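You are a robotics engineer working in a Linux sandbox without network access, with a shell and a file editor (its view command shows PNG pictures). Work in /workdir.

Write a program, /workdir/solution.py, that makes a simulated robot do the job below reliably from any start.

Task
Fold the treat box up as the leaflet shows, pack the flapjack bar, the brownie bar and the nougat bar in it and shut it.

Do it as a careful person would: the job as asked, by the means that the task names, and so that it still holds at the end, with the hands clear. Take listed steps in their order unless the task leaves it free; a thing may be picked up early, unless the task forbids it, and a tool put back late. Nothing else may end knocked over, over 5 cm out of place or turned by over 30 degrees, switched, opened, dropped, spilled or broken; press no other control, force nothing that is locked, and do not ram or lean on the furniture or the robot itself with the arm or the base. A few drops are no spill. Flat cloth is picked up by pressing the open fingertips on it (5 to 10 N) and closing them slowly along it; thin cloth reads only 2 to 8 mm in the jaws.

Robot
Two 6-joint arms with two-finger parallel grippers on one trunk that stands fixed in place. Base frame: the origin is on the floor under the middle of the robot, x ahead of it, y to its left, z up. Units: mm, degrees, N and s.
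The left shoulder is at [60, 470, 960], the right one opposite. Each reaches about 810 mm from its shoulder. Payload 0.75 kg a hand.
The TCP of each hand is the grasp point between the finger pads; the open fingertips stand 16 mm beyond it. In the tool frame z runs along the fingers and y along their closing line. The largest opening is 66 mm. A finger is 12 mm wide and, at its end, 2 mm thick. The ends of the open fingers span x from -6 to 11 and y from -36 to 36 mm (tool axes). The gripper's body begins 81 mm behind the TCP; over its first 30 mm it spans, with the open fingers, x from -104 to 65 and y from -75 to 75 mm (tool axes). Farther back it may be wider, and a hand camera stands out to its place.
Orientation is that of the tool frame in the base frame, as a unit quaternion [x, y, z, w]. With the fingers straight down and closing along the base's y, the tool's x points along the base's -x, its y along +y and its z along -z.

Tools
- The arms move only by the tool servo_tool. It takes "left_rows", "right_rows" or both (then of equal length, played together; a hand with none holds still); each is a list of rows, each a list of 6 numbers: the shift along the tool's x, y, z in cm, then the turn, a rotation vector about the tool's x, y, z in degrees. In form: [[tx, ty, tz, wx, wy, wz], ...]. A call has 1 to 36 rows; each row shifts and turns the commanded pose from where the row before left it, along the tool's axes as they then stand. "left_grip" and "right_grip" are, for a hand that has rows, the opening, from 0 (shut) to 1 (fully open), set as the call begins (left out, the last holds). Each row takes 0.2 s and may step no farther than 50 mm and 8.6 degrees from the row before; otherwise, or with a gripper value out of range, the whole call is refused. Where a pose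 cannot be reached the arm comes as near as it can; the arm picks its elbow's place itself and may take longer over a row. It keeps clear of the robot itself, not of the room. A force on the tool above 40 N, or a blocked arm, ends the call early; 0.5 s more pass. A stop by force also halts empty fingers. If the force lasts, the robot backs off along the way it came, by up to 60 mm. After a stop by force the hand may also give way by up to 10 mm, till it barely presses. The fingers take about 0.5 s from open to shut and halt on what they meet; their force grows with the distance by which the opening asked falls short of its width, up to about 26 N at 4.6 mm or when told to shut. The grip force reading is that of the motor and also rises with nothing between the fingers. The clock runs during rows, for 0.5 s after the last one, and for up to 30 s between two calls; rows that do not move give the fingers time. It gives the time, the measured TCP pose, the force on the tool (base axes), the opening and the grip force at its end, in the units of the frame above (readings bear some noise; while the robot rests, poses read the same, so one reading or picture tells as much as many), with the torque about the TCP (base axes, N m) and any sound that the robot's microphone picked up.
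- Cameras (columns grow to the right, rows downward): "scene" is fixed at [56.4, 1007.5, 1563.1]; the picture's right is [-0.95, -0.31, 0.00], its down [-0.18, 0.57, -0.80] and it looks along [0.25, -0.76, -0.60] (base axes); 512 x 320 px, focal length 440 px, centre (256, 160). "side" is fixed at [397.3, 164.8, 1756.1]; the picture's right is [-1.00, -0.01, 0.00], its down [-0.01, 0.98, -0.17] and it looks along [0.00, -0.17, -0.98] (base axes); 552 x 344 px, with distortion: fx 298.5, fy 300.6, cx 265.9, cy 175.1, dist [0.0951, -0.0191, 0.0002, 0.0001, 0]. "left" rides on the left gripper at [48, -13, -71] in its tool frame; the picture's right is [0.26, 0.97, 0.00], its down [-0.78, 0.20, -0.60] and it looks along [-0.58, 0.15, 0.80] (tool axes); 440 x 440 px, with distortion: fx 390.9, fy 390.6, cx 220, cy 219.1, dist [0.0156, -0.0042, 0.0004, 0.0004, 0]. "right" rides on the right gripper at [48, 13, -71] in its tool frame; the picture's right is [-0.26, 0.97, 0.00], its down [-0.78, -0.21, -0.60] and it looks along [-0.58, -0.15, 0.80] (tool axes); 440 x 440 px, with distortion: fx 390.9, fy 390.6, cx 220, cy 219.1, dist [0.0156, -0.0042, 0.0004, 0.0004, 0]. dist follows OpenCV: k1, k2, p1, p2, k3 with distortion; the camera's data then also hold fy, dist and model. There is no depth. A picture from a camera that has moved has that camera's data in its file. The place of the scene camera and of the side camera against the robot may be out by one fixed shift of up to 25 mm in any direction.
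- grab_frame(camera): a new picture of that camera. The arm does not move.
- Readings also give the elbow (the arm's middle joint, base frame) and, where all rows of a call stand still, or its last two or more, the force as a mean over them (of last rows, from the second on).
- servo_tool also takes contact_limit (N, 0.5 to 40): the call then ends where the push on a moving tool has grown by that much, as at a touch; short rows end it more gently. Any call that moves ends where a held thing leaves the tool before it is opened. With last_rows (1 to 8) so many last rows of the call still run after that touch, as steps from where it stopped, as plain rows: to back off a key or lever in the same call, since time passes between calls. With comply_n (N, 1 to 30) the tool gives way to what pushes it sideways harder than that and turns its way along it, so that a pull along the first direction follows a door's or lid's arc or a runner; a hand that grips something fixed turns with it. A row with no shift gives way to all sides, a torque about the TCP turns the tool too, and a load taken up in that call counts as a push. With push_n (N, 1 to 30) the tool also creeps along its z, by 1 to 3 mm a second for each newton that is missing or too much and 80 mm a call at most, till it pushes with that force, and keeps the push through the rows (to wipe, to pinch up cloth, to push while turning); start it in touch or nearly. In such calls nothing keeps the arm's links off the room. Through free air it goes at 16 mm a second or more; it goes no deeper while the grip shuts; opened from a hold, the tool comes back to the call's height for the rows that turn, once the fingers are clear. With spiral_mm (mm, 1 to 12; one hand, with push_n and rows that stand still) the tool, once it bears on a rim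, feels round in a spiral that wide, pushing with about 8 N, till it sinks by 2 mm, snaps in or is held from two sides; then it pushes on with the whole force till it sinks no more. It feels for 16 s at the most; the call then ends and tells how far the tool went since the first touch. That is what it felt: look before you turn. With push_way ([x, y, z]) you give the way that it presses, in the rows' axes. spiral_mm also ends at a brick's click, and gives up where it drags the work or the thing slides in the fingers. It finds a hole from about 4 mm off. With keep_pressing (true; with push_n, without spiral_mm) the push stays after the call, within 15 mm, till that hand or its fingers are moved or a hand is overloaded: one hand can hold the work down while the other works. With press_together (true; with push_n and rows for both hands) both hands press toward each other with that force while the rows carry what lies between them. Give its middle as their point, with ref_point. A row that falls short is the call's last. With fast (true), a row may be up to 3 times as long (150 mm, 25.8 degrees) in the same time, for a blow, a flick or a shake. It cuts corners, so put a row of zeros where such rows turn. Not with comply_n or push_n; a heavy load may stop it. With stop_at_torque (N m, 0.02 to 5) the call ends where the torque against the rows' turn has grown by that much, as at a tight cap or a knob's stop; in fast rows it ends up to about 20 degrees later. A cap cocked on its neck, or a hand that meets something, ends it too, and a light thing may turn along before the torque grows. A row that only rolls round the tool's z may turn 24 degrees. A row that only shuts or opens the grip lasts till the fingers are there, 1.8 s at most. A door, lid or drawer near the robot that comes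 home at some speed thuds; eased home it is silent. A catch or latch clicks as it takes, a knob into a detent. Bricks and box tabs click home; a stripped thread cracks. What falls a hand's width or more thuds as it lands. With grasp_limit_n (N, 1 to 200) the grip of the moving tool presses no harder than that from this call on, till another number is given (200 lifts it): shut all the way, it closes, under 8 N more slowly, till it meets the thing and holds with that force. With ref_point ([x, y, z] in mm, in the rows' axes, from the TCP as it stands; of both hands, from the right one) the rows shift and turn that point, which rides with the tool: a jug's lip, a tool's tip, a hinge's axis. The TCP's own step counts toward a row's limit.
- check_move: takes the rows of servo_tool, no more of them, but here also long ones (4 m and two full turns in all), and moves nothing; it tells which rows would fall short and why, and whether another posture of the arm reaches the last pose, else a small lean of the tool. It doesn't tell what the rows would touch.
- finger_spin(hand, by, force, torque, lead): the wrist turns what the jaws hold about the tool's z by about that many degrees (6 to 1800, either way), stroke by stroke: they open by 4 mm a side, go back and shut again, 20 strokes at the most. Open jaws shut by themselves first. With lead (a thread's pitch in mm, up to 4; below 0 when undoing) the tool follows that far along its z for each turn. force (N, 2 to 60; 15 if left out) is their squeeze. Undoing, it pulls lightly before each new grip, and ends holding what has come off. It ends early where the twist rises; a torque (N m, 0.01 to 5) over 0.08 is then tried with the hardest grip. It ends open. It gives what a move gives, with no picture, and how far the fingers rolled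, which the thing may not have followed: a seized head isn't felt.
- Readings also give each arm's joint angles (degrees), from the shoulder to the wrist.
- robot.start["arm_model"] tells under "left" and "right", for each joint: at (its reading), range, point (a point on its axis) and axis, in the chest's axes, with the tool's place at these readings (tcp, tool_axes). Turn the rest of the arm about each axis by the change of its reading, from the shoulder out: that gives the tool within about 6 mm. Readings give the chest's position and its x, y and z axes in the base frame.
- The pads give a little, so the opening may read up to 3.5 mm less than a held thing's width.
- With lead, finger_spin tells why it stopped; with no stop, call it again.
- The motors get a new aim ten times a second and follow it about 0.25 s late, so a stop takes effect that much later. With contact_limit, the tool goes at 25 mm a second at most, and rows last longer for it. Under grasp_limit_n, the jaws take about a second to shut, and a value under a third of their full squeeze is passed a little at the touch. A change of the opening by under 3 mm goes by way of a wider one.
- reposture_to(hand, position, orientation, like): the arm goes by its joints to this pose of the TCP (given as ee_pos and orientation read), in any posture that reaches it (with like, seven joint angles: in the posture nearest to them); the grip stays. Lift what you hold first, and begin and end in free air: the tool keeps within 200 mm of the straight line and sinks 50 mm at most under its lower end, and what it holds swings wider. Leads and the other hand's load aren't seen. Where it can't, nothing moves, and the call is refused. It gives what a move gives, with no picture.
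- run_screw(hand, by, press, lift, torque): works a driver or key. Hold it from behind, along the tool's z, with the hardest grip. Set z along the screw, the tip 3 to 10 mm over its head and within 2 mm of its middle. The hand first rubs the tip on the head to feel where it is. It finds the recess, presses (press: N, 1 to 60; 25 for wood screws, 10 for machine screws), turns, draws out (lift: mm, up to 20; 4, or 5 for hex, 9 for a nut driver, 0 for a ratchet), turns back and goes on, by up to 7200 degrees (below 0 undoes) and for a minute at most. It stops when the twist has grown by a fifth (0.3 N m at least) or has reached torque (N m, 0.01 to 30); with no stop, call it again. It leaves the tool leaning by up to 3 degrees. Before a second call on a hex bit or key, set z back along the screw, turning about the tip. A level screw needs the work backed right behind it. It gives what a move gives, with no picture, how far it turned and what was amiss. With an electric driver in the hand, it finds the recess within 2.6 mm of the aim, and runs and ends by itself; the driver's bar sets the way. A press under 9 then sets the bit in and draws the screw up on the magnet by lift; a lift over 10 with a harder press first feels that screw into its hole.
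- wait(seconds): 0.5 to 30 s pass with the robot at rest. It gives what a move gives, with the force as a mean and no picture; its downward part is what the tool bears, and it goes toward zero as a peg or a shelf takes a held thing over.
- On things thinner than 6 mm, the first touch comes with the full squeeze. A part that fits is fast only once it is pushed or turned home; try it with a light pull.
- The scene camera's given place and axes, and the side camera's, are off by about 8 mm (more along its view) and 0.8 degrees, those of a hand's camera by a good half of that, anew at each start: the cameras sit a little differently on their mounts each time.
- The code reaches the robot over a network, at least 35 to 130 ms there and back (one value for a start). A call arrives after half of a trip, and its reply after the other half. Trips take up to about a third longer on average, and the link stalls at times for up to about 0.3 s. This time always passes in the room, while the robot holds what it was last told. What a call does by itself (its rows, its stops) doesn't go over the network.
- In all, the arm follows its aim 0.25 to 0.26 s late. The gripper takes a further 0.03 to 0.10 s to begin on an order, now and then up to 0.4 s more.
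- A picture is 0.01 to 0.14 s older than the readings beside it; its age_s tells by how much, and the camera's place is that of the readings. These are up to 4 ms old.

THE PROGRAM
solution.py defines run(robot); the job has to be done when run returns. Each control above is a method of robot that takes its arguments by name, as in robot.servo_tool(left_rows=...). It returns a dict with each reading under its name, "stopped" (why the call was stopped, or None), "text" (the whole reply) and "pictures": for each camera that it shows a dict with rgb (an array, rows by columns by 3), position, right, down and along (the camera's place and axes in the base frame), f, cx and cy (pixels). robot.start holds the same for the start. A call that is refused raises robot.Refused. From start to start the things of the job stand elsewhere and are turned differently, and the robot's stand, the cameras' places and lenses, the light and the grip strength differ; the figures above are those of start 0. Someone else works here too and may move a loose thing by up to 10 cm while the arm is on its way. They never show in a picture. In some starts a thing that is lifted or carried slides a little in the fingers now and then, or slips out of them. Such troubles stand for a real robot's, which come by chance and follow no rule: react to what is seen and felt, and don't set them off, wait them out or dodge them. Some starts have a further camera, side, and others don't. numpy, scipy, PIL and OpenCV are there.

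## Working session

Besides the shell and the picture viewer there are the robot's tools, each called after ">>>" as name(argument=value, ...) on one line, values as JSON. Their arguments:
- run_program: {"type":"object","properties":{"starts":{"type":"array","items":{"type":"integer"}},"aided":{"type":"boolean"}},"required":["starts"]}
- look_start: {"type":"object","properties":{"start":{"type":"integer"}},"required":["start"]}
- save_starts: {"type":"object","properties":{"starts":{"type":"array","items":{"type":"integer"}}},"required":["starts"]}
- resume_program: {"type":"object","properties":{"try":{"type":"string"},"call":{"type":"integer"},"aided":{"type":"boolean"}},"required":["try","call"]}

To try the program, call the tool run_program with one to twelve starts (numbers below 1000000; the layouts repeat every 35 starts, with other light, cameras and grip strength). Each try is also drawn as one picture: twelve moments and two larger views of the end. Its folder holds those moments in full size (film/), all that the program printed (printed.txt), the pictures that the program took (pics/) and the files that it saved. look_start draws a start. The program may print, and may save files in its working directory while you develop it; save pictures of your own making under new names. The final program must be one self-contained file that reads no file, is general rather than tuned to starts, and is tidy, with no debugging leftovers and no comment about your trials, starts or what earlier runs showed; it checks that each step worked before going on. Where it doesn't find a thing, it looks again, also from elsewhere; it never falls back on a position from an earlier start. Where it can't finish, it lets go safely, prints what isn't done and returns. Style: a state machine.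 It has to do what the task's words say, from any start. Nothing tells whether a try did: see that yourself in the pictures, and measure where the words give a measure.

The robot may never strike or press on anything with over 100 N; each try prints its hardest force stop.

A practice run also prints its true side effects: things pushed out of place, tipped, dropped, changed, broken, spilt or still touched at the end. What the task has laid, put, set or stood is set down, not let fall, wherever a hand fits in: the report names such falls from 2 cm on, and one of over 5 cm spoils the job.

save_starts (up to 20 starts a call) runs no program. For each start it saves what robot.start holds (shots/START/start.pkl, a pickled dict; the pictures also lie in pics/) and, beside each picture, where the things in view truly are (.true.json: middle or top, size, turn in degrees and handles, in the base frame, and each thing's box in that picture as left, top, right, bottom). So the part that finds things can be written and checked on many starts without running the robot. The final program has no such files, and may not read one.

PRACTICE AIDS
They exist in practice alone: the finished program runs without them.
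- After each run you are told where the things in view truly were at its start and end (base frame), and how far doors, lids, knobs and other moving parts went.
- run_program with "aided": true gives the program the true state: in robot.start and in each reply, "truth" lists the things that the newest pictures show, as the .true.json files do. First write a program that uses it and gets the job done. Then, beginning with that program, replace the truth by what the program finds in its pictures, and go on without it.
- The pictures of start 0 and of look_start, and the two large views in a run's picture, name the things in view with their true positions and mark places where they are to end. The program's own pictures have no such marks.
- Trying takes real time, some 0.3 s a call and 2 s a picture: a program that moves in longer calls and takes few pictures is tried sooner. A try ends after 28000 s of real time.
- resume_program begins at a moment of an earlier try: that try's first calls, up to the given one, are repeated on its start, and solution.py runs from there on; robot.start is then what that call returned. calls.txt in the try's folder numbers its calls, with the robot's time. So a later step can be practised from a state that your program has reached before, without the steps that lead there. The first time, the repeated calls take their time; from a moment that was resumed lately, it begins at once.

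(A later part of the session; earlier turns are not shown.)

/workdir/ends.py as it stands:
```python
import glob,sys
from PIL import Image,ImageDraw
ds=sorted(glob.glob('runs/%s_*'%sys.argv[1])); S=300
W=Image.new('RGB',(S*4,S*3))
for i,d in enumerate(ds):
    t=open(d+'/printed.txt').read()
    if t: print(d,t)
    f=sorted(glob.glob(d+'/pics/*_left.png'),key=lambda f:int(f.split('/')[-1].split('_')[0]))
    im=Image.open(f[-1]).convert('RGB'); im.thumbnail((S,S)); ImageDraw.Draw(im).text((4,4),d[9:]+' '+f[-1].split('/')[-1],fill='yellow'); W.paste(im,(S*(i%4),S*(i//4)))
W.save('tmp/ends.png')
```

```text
truly, at the start (base frame, mm): treat box middle [430.0, 15.0, 741.0], turned -11.0 degrees; flapjack bar middle [433.0, -239.0, 750.0], turned -38.0 degrees; treat box inside top [431.0, 17.0, 743.0], turned -11.0 degrees; brownie bar middle [566.0, -161.0, 752.0], turned -169.0 degrees; nougat bar middle [668.0, -121.0, 749.0], turned -77.0 degrees; treat box inner wall middle [398.0, -147.0, 741.0], turned to -0.0 degrees (shut 90.0, open 0.0); treat box wall top middle [404.0, -121.0, 741.0], turned to -0.0 degrees (shut 90.0, open 0.0); treat box front wall middle [409.0, -94.0, 741.0], turned to -0.0 degrees (shut 90.0, open 0.0); treat box left side middle [312.0, 38.0, 741.0], turned to 0.0 degrees (shut 90.0, open 0.0); treat box left front ear middle [290.0, -72.0, 741.0], turned to -0.0 degrees (shut 90.0, open 0.0); treat box left back ear middle [333.0, 146.0, 741.0], turned to 0.0 degrees (shut 90.0, open 0.0); treat box back wall middle [452.0, 124.0, 741.0], turned to -0.0 degrees (shut 90.0, open 0.0); treat box right front ear middle [527.0, -119.0, 741.0], turned to -0.0 degrees (shut 90.0, open 0.0); treat box left lid wing middle [364.0, 252.0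, 741.0], turned to 0.0 degrees (shut 90.0, open 0.0); treat box lid middle [472.0, 227.0, 741.0], turned to 0.0 degrees (shut 90.0, open 0.0); treat box right side middle [549.0, -8.0, 741.0], turned to -0.0 degrees (shut 90.0, open 0.0)
truly, at the end (base frame, mm): treat box middle [405.0, 22.0, 741.0], turned 2.0 degrees; flapjack bar middle [346.0, 26.0, 753.0], turned -88.0 degrees; treat box inside top [405.0, 24.0, 743.0], turned 2.0 degrees; brownie bar middle [409.0, 29.0, 753.0], turned -88.0 degrees; nougat bar middle [463.0, 33.0, 752.0], turned 92.0 degrees; thumb screw middle [515.0, 515.0, 763.0], turned 90.0 degrees; thumb screw middle [575.0, 515.0, 763.0], turned 90.0 degrees; parts pad middle [515.0, 590.0, 750.0], turned -90.0 degrees; face plate middle [440.0, 620.0, 761.0], turned -90.0 degrees; camera cover middle [543.0, 620.0, 755.0], turned -90.0 degrees; treat box right back ear middle [472.0, 108.0, 766.0], turned to 89.4 degrees (shut 90.0, open 0.0); treat box back wall middle [403.0, 110.0, 766.0], turned to 87.5 degrees (shut 90.0, open 0.0); treat box wall top middle [408.0, -61.0, 789.0], turned to 93.4 degrees (shut 90.0, open 0.0); treat box left back ear middle [333.0, 104.0, 766.0], turned to 89.4 degrees (shut 90.0, open 0.0); treat box right front ear middle [476.0, -59.0, 766.0], turned to 89.6 degrees (shut 90.0, open 0.0); treat box front wall middle [408.0, -64.0, 766.0], turned to 89.4 degrees (shut 90.0, open 0.0)
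truly, parts that move: treat box inner wall turns from 90 (shut) to 0 (open) degrees: -0 at the start, -0.1 to 110.8 on the way, 85.8 at the end; treat box wall top turns from 90 (shut) to 0 (open) degrees: -0 at the start, -0 to 98.4 on the way, 93.4 at the end; treat box front wall turns from 90 (shut) to 0 (open) degrees: -0 at the start, -0 to 91 on the way, 89.4 at the end; treat box left side turns from 90 (shut) to 0 (open) degrees: 0 at the start, 0 to 142.6 on the way, 89.7 at the end; treat box left front ear turns from 90 (shut) to 0 (open) degrees: -0 at the start, -17.6 to 143.8 on the way, 89.6 at the end; treat box left back ear turns from 90 (shut) to 0 (open) degrees: 0 at the start, -17.6 to 150.5 on the way, 89.4 at the end; treat box back wall turns from 90 (shut) to 0 (open) degrees: -0 at the start, -0.3 to 90.5 on the way, 87.5 at the end; treat box right front ear turns from 90 (shut) to 0 (open) degrees: -0 at the start, -22.8 to 150.3 on the way, 89.6 at the end

start 186: the program ran to its end; ended at 2031 s after 952 calls; force stops 1, the hardest at 40 N; side effects: none; picture: runs/088_start186/film.png
truly, at the start (base frame, mm): treat box middle [295.0, 109.0, 742.0], turned 7.0 degrees; flapjack bar middle [484.0, -106.0, 750.0], turned -42.0 degrees; treat box inside top [295.0, 111.0, 743.0], turned 7.0 degrees; brownie bar middle [459.0, -222.0, 750.0], turned -167.0 degrees; nougat bar middle [335.0, -168.0, 749.0], turned 178.0 degrees; treat box right side middle [415.0, 125.0, 742.0], turned to -0.0 degrees (shut 90.0, open 0.0); treat box front wall middle [310.0, -1.0, 742.0], turned to 0.0 degrees (shut 90.0, open 0.0); treat box back wall middle [281.0, 219.0, 742.0], turned to -0.1 degrees (shut 90.0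, open 0.0); treat box right back ear middle [400.0, 234.0, 742.0], turned to -0.0 degrees (shut 90.0, open 0.0); treat box right front ear middle [429.0, 13.0, 742.0], turned to 0.0 degrees (shut 90.0, open 0.0); treat box wall top middle [313.0, -28.0, 742.0], turned to 0.0 degrees (shut 90.0, open 0.0); treat box left side middle [176.0, 94.0, 742.0], turned to -0.0 degrees (shut 90.0, open 0.0); treat box inner wall middle [317.0, -54.0, 742.0], turned to 0.0 degrees (shut 90.0, open 0.0); treat box left back ear middle [161.0, 203.0, 742.0], turned to -0.0 degrees (shut 90.0, open 0.0); treat box left front ear middle [190.0, -18.0, 742.0], turned to 0.0 degrees (shut 90.0, open 0.0); treat box lid middle [267.0, 324.0, 741.0], turned to 0.1 degrees (shut 90.0, open 0.0)
truly, at the end (base frame, mm): treat box middle [406.0, 29.0, 741.0], turned 1.0 degrees; flapjack bar middle [348.0, 35.0, 753.0], turned -89.0 degrees; treat box inside top [406.0, 30.0, 743.0], turned 1.0 degrees; brownie bar middle [408.0, 35.0, 753.0], turned -88.0 degrees; nougat bar middle [461.0, 33.0, 752.0], turned 92.0 degrees; thumb screw middle [425.0, 515.0, 763.0], turned 90.0 degrees; thumb screw middle [365.0, 515.0, 763.0], turned 90.0 degrees; treat box right back ear middle [474.0, 114.0, 766.0], turned to 89.4 degrees (shut 90.0, open 0.0); parts pad middle [365.0, 590.0, 750.0], turned -90.0 degrees; treat box back wall middle [404.0, 116.0, 766.0], turned to 87.5 degrees (shut 90.0, open 0.0); camera cover middle [393.0, 620.0, 755.0], turned -90.0 degrees; box leaflet middle [671.0, 102.0, 873.0], turned -91.0 degrees; treat box wall top middle [408.0, -55.0, 789.0], turned to 93.4 degrees (shut 90.0, open 0.0); face plate middle [290.0, 620.0, 761.0], turned -90.0 degrees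; treat box right front ear middle [476.0, -53.0, 766.0], turned to 89.6 degrees (shut 90.0, open 0.0); treat box front wall middle [408.0, -58.0, 766.0], turned to 89.4 degrees (shut 90.0, open 0.0)
truly, parts that move: treat box right side turns from 90 (shut) to 0 (open) degrees: -0 at the start, -0 to 146.7 on the way, 89.8 at the end; treat box front wall turns from 90 (shut) to 0 (open) degrees: 0 at the start, -0.1 to 90.6 on the way, 89.4 at the end; treat box back wall turns from 90 (shut) to 0 (open) degrees: -0.1 at the start, -0.4 to 90.5 on the way, 87.5 at the end; treat box right back ear turns from 90 (shut) to 0 (open) degrees: -0 at the start, -27.9 to 153.8 on the way, 89.4 at the end; treat box right front ear turns from 90 (shut) to 0 (open) degrees: 0 at the start, -27.9 to 149.3 on the way, 89.6 at the end; treat box wall top turns from 90 (shut) to 0 (open) degrees: 0 at the start, 0 to 98.2 on the way, 93.4 at the end; treat box left side turns from 90 (shut) to 0 (open) degrees: -0 at the start, -0 to 143.5 on the way, 89.7 at the end; treat box inner wall turns from 90 (shut) to 0 (open) degrees: 0 at the start, -0.1 to 107.4 on the way, 85.8 at the end

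start 187: the program ran to its end; ended at 2191 s after 1058 calls; force stops 0; side effects: none; picture: runs/088_start187/film.png
truly, at the start (base frame, mm): treat box middle [475.0, 251.0, 742.0], turned -14.0 degrees; flapjack bar middle [356.0, -125.0, 750.0], turned 160.0 degrees; treat box inside top [475.0, 253.0, 743.0], turned -14.0 degrees; brownie bar middle [563.0, 14.0, 750.0], turned 25.0 degrees; nougat bar middle [498.0, -97.0, 749.0], turned 27.0 degrees; treat box left side middle [358.0, 280.0, 742.0], turned to -0.0 degrees (shut 90.0, open 0.0); treat box left front ear middle [331.0, 171.0, 742.0], turned to -0.0 degrees (shut 90.0, open 0.0); treat box front wall middle [448.0, 144.0, 742.0], turned to -0.1 degrees (shut 90.0, open 0.0); treat box wall top middle [442.0, 117.0, 742.0], turned to -0.0 degrees (shut 90.0, open 0.0); treat box inner wall middle [435.0, 91.0, 742.0], turned to 0.0 degrees (shut 90.0, open 0.0); treat box left back ear middle [385.0, 387.0, 742.0], turned to 0.0 degrees (shut 90.0, open 0.0); treat box back wall middle [502.0, 359.0, 742.0], turned to -0.0 degrees (shut 90.0, open 0.0); treat box right side middle [592.0, 222.0, 742.0], turned to -0.0 degrees (shut 90.0, open 0.0); treat box right front ear middle [565.0, 113.0, 742.0], turned to -0.0 degrees (shut 90.0, open 0.0); treat box left lid wing middle [421.0, 491.0, 742.0], turned to 0.0 degrees (shut 90.0, open 0.0); treat box right back ear middle [619.0, 329.0, 742.0], turned to 0.0 degrees (shut 90.0, open 0.0)
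truly, at the end (base frame, mm): treat box middle [400.0, 47.0, 741.0], turned 0.0 degrees; flapjack bar middle [341.0, 58.0, 753.0], turned 91.0 degrees; treat box inside top [400.0, 49.0, 743.0], turned 0.0 degrees; brownie bar middle [403.0, 56.0, 753.0], turned 90.0 degrees; nougat bar middle [460.0, 58.0, 752.0], turned 90.0 degrees; treat box right back ear middle [470.0, 131.0, 766.0], turned to 89.7 degrees (shut 90.0, open 0.0); box leaflet middle [765.0, 237.0, 873.0], turned -88.0 degrees; treat box back wall middle [400.0, 135.0, 766.0], turned to 87.5 degrees (shut 90.0, open 0.0); thumb screw middle [525.0, 665.0, 763.0], turned 90.0 degrees; treat box left back ear middle [331.0, 130.0, 766.0], turned to 89.8 degrees (shut 90.0, open 0.0); treat box lid middle [400.0, 54.0, 787.0], turned to 94.2 degrees (shut 90.0, open 0.0); treat box right lid wing middle [491.0, 52.0, 768.0], turned to 94.2 degrees (shut 90.0, open 0.0); treat box right side middle [497.0, 47.0, 766.0], turned to 89.8 degrees (shut 90.0, open 0.0); treat box wall top middle [400.0, -36.0, 789.0], turned to 93.4 degrees (shut 90.0, open 0.0)
truly, parts that move: treat box left side turns from 90 (shut) to 0 (open) degrees: -0 at the start, -0 to 146.6 on the way, 89.8 at the end; treat box left front ear turns from 90 (shut) to 0 (open) degrees: -0 at the start, -28.5 to 145.3 on the way, 89.6 at the end; treat box front wall turns from 90 (shut) to 0 (open) degrees: -0.1 at the start, -0.1 to 90.8 on the way, 89.4 at the end; treat box wall top turns from 90 (shut) to 0 (open) degrees: -0 at the start, -0 to 98.4 on the way, 93.4 at the end; treat box inner wall turns from 90 (shut) to 0 (open) degrees: 0 at the start, -0.1 to 109.9 on the way, 85.7 at the end; treat box left back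 ear turns from 90 (shut) to 0 (open) degrees: 0 at the start, -28.5 to 162.9 on the way, 89.8 at the end; treat box back wall turns from 90 (shut) to 0 (open) degrees: -0 at the start, -0.2 to 90.7 on the way, 87.5 at the end; treat box right side turns from 90 (shut) to 0 (open) degrees: -0 at the start, -0 to 144.4 on the way, 89.8 at the end

start 188: the program ran to its end; ended at 2152 s after 1005 calls; force stops 0; side effects: none; picture: runs/088_start188/film.png
truly, at the start (base frame, mm): treat box middle [409.0, 117.0, 741.0], turned 11.0 degrees; flapjack bar middle [328.0, -247.0, 750.0], turned -174.0 degrees; treat box inside top [409.0, 118.0, 743.0], turned 11.0 degrees; brownie bar middle [605.0, -204.0, 750.0], turned -111.0 degrees; nougat bar middle [360.0, -160.0, 749.0], turned 146.0 degrees; treat box inner wall middle [442.0, -45.0, 741.0], turned to 0.0 degrees (shut 90.0, open 0.0); treat box left front ear middle [313.0, -17.0, 741.0], turned to -0.0 degrees (shut 90.0, open 0.0); treat box wall top middle [436.0, -19.0, 741.0], turned to -0.0 degrees (shut 90.0, open 0.0); treat box left side middle [291.0, 93.0, 741.0], turned to 0.0 degrees (shut 90.0, open 0.0); treat box front wall middle [431.0, 8.0, 741.0], turned to -0.0 degrees (shut 90.0, open 0.0); treat box left back ear middle [270.0, 201.0, 741.0], turned to 0.0 degrees (shut 90.0, open 0.0); treat box back wall middle [388.0, 225.0, 741.0], turned to -0.0 degrees (shut 90.0, open 0.0); treat box left lid wing middle [258.0, 310.0, 741.0], turned to 0.0 degrees (shut 90.0, open 0.0); treat box right front ear middle [550.0, 30.0, 741.0], turned to -0.0 degrees (shut 90.0, open 0.0); treat box lid middle [367.0, 329.0, 741.0], turned to 0.0 degrees (shut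 90.0, open 0.0); treat box right side middle [528.0, 140.0, 741.0], turned to 0.0 degrees (shut 90.0, open 0.0)
truly, at the end (base frame, mm): treat box middle [397.0, 25.0, 741.0], turned 0.0 degrees; flapjack bar middle [338.0, 32.0, 753.0], turned -90.0 degrees; treat box inside top [397.0, 26.0, 743.0], turned 0.0 degrees; brownie bar middle [399.0, 32.0, 753.0], turned -90.0 degrees; nougat bar middle [457.0, 30.0, 752.0], turned 90.0 degrees; thumb screw middle [475.0, 515.0, 763.0], turned 90.0 degrees; thumb screw middle [415.0, 515.0, 763.0], turned 90.0 degrees; parts pad middle [415.0, 590.0, 750.0], turned -90.0 degrees; camera cover middle [443.0, 620.0, 755.0], turned -90.0 degrees; treat box right back ear middle [466.0, 108.0, 766.0], turned to 89.4 degrees (shut 90.0, open 0.0); box leaflet middle [701.0, 129.0, 873.0], turned -88.0 degrees; treat box back wall middle [397.0, 112.0, 766.0], turned to 87.5 degrees (shut 90.0, open 0.0); face plate middle [340.0, 620.0, 761.0], turned -90.0 degrees; treat box wall top middle [397.0, -59.0, 789.0], turned to 93.4 degrees (shut 90.0, open 0.0); treat box left back ear middle [327.0, 108.0, 766.0], turned to 89.4 degrees (shut 90.0, open 0.0); treat box right front ear middle [465.0, -58.0, 766.0], turned to 89.6 degrees (shut 90.0, open 0.0)
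truly, parts that move: treat box inner wall turns from 90 (shut) to 0 (open) degrees: 0 at the start, 0 to 107.2 on the way, 85.8 at the end; treat box left front ear turns from 90 (shut) to 0 (open) degrees: -0 at the start, -16.7 to 145.6 on the way, 89.6 at the end; treat box wall top turns from 90 (shut) to 0 (open) degrees: -0 at the start, -0 to 97.7 on the way, 93.4 at the end; treat box left side turns from 90 (shut) to 0 (open) degrees: 0 at the start, 0 to 142 on the way, 89.7 at the end; treat box front wall turns from 90 (shut) to 0 (open) degrees: -0 at the start, -0.1 to 90.7 on the way, 89.4 at the end; treat box left back ear turns from 90 (shut) to 0 (open) degrees: 0 at the start, -16.7 to 150.4 on the way, 89.4 at the end; treat box back wall turns from 90 (shut) to 0 (open) degrees: -0 at the start, -0.2 to 90.5 on the way, 87.5 at the end; treat box left lid wing turns from 90 (shut) to 0 (open) degrees: 0 at the start, 0 to 168.5 on the way, 91.2 at the end

start 189: the program ran to its end; ended at 2083 s after 982 calls; force stops 0; side effects: none; picture: runs/088_start189/film.png
truly, at the start (base frame, mm): treat box middle [433.0, 75.0, 741.0], turned 14.0 degrees; flapjack bar middle [312.0, -231.0, 750.0], turned -88.0 degrees; treat box inside top [433.0, 77.0, 743.0], turned 14.0 degrees; brownie bar middle [421.0, -257.0, 750.0], turned 89.0 degrees; nougat bar middle [629.0, -224.0, 749.0], turned -50.0 degrees; treat box left side middle [316.0, 46.0, 741.0], turned to 0.0 degrees (shut 90.0, open 0.0); treat box left back ear middle [289.0, 153.0, 741.0], turned to 0.0 degrees (shut 90.0, open 0.0); treat box left front ear middle [344.0, -63.0, 741.0], turned to -0.0 degrees (shut 90.0, open 0.0); treat box back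 wall middle [406.0, 183.0, 741.0], turned to -0.0 degrees (shut 90.0, open 0.0); treat box inner wall middle [474.0, -85.0, 741.0], turned to 0.0 degrees (shut 90.0, open 0.0); treat box wall top middle [467.0, -59.0, 741.0], turned to -0.0 degrees (shut 90.0, open 0.0); treat box left lid wing middle [272.0, 261.0, 741.0], turned to 0.0 degrees (shut 90.0, open 0.0); treat box front wall middle [461.0, -32.0, 741.0], turned to -0.0 degrees (shut 90.0, open 0.0); treat box lid middle [380.0, 285.0, 741.0], turned to 0.0 degrees (shut 90.0, open 0.0); treat box right side middle [550.0, 105.0, 741.0], turned to 0.0 degrees (shut 90.0, open 0.0); treat box right back ear middle [523.0, 212.0, 741.0], turned to 0.0 degrees (shut 90.0, open 0.0)
truly, at the end (base frame, mm): treat box middle [414.0, 12.0, 741.0], turned 1.0 degrees; flapjack bar middle [356.0, 21.0, 753.0], turned -89.0 degrees; treat box inside top [414.0, 13.0, 743.0], turned 1.0 degrees; brownie bar middle [414.0, 18.0, 753.0], turned 91.0 degrees; nougat bar middle [474.0, 12.0, 752.0], turned 91.0 degrees; thumb screw middle [465.0, 465.0, 763.0], turned 90.0 degrees; thumb screw middle [525.0, 465.0, 763.0], turned 90.0 degrees; parts pad middle [465.0, 540.0, 750.0], turned -90.0 degrees; camera cover middle [493.0, 570.0, 755.0], turned -90.0 degrees; face plate middle [390.0, 570.0, 761.0], turned -90.0 degrees; treat box right back ear middle [482.0, 96.0, 766.0], turned to 89.4 degrees (shut 90.0, open 0.0); treat box back wall middle [413.0, 99.0, 766.0], turned to 87.5 degrees (shut 90.0, open 0.0); treat box wall top middle [414.0, -72.0, 789.0], turned to 93.4 degrees (shut 90.0, open 0.0); treat box right front ear middle [482.0, -71.0, 766.0], turned to 89.6 degrees (shut 90.0, open 0.0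); treat box front wall middle [414.0, -75.0, 766.0], turned to 89.4 degrees (shut 90.0, open 0.0); treat box left back ear middle [343.0, 94.0, 766.0], turned to 89.4 degrees (shut 90.0, open 0.0)
truly, parts that move: treat box left side turns from 90 (shut) to 0 (open) degrees: 0 at the start, 0 to 142.7 on the way, 89.7 at the end; treat box left back ear turns from 90 (shut) to 0 (open) degrees: 0 at the start, -17.9 to 153.2 on the way, 89.4 at the end; treat box left front ear turns from 90 (shut) to 0 (open) degrees: -0 at the start, -17.9 to 148.3 on the way, 89.6 at the end; treat box back wall turns from 90 (shut) to 0 (open) degrees: -0 at the start, -1.4 to 90.6 on the way, 87.5 at the end; treat box inner wall turns from 90 (shut) to 0 (open) degrees: 0 at the start, -0.1 to 108.5 on the way, 85.8 at the end; treat box wall top turns from 90 (shut) to 0 (open) degrees: -0 at the start, -0 to 96.5 on the way, 93.4 at the end; treat box left lid wing turns from 90 (shut) to 0 (open) degrees: 0 at the start, 0 to 167 on the way, 98.3 at the end; treat box front wall turns from 90 (shut) to 0 (open) degrees: -0 at the start, -0.1 to 91.2 on the way, 89.4 at the end
```

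```bash
cd /workdir && cmp solution.py tmp/built_085.py && R=$(ls runs | sed 's/_start.*//' | sort | tail -1) && echo $R && python3 ends.py $R
```

```text
088
```

View /workdir/tmp/ends.png

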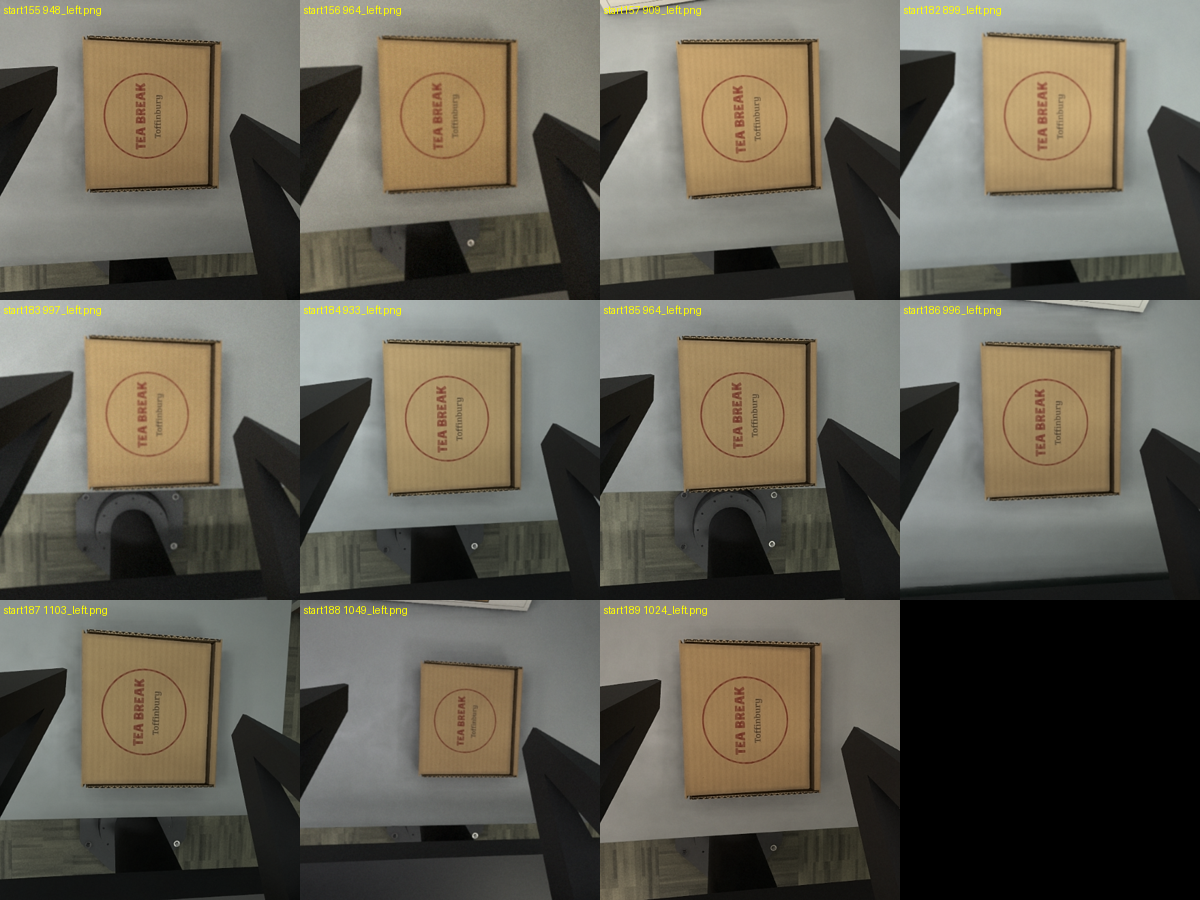

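```bash
cd /workdir && cmp solution.py tmp/built_085.py && echo same && ls runs/088_start184/pics/*.png | tail -30 && cat sheet.py && ls runs/088_start184 runs/088_start184/film
```

```text
same
runs/088_start184/pics/792_right.png
runs/088_start184/pics/793_scene.png
runs/088_start184/pics/796_right.png
runs/088_start184/pics/798_right.png
runs/088_start184/pics/800_right.png
runs/088_start184/pics/802_right.png
runs/088_start184/pics/818_right.png
runs/088_start184/pics/820_right.png
runs/088_start184/pics/821_scene.png
runs/088_start184/pics/825_right.png
runs/088_start184/pics/827_right.png
runs/088_start184/pics/842_right.png
runs/088_start184/pics/845_right.png
runs/088_start184/pics/846_scene.png
runs/088_start184/pics/850_right.png
runs/088_start184/pics/852_right.png
runs/088_start184/pics/868_right.png
runs/088_start184/pics/870_right.png
runs/088_start184/pics/871_scene.png
runs/088_start184/pics/874_right.png
runs/088_start184/pics/876_right.png
runs/088_start184/pics/892_right.png
runs/088_start184/pics/894_right.png
runs/088_start184/pics/895_scene.png
runs/088_start184/pics/924_right.png
runs/088_start184/pics/925_scene.png
runs/088_start184/pics/930_left.png
runs/088_start184/pics/931_scene.png
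runs/088_start184/pics/933_left.png
runs/088_start184/pics/934_scene.png
import sys
from PIL import Image,ImageDraw
d='runs/%s/pics/'%sys.argv[1]
names=sys.argv[2:]
n=min(len(names),4) if len(names)!=6 and len(names)!=9 else 3
S=400
W=Image.new('RGB',(S*n,S*((len(names)+n-1)//n)))
for i,m in enumerate(names):
    im=Image.open(d+m+'.png').convert('RGB'); im.thumbnail((S,S)); ImageDraw.Draw(im).text((4,4),m,fill='yellow')
    W.paste(im,(S*(i%n),S*(i//n)))
W.save('tmp/sheet.png')
runs/088_start184:
calls.txt
film
film.png
pics
printed.txt
solution.py

runs/088_start184/film:
00_0s.png
01_90s.png
02_205s.png
03_420s.png
04_575s.png
05_806s.png
06_1099s.png
07_1269s.png
08_1430s.png
09_1597s.png
10_1755s.png
11_1863s.png
```

```bash
cd /workdir && python3 sheet.py 088_start184 820_right 845_right 870_right 894_right 895_scene 934_scene && cat runs/088_start184/printed.txt | head
```

```text
(no output)
```

View /workdir/tmp/sheet.png

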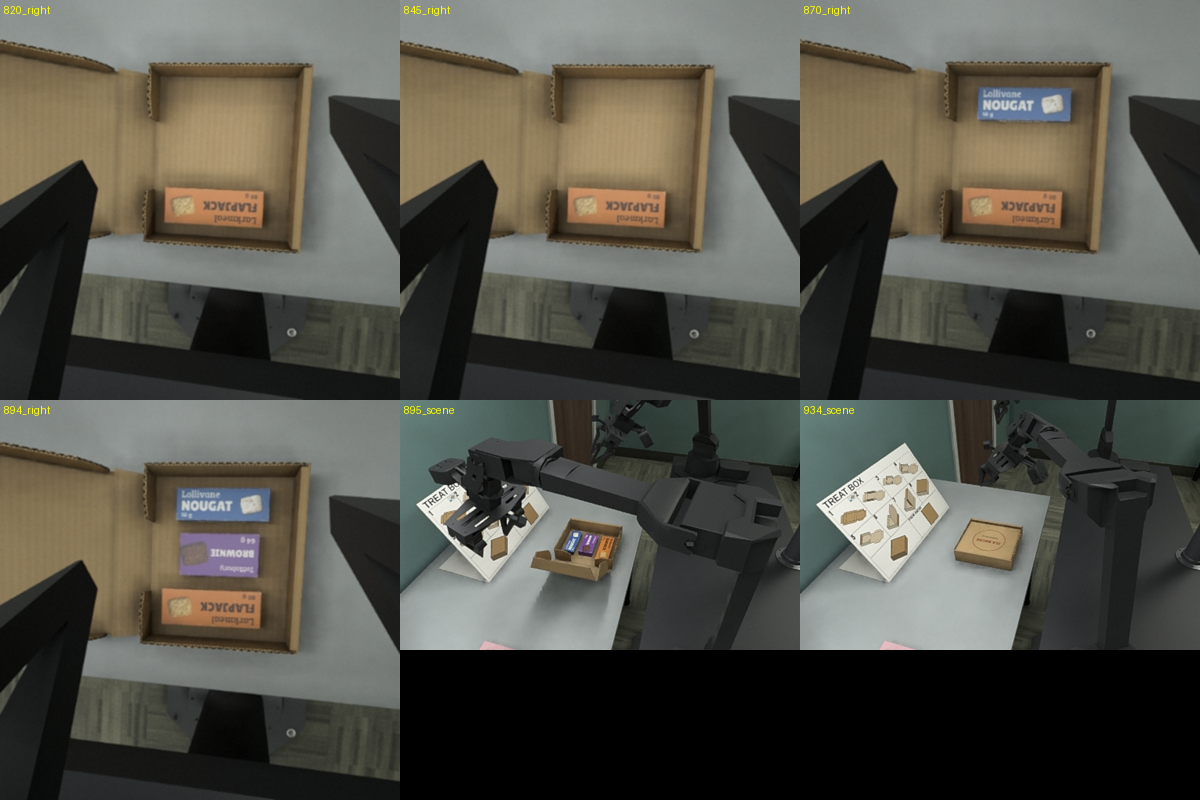

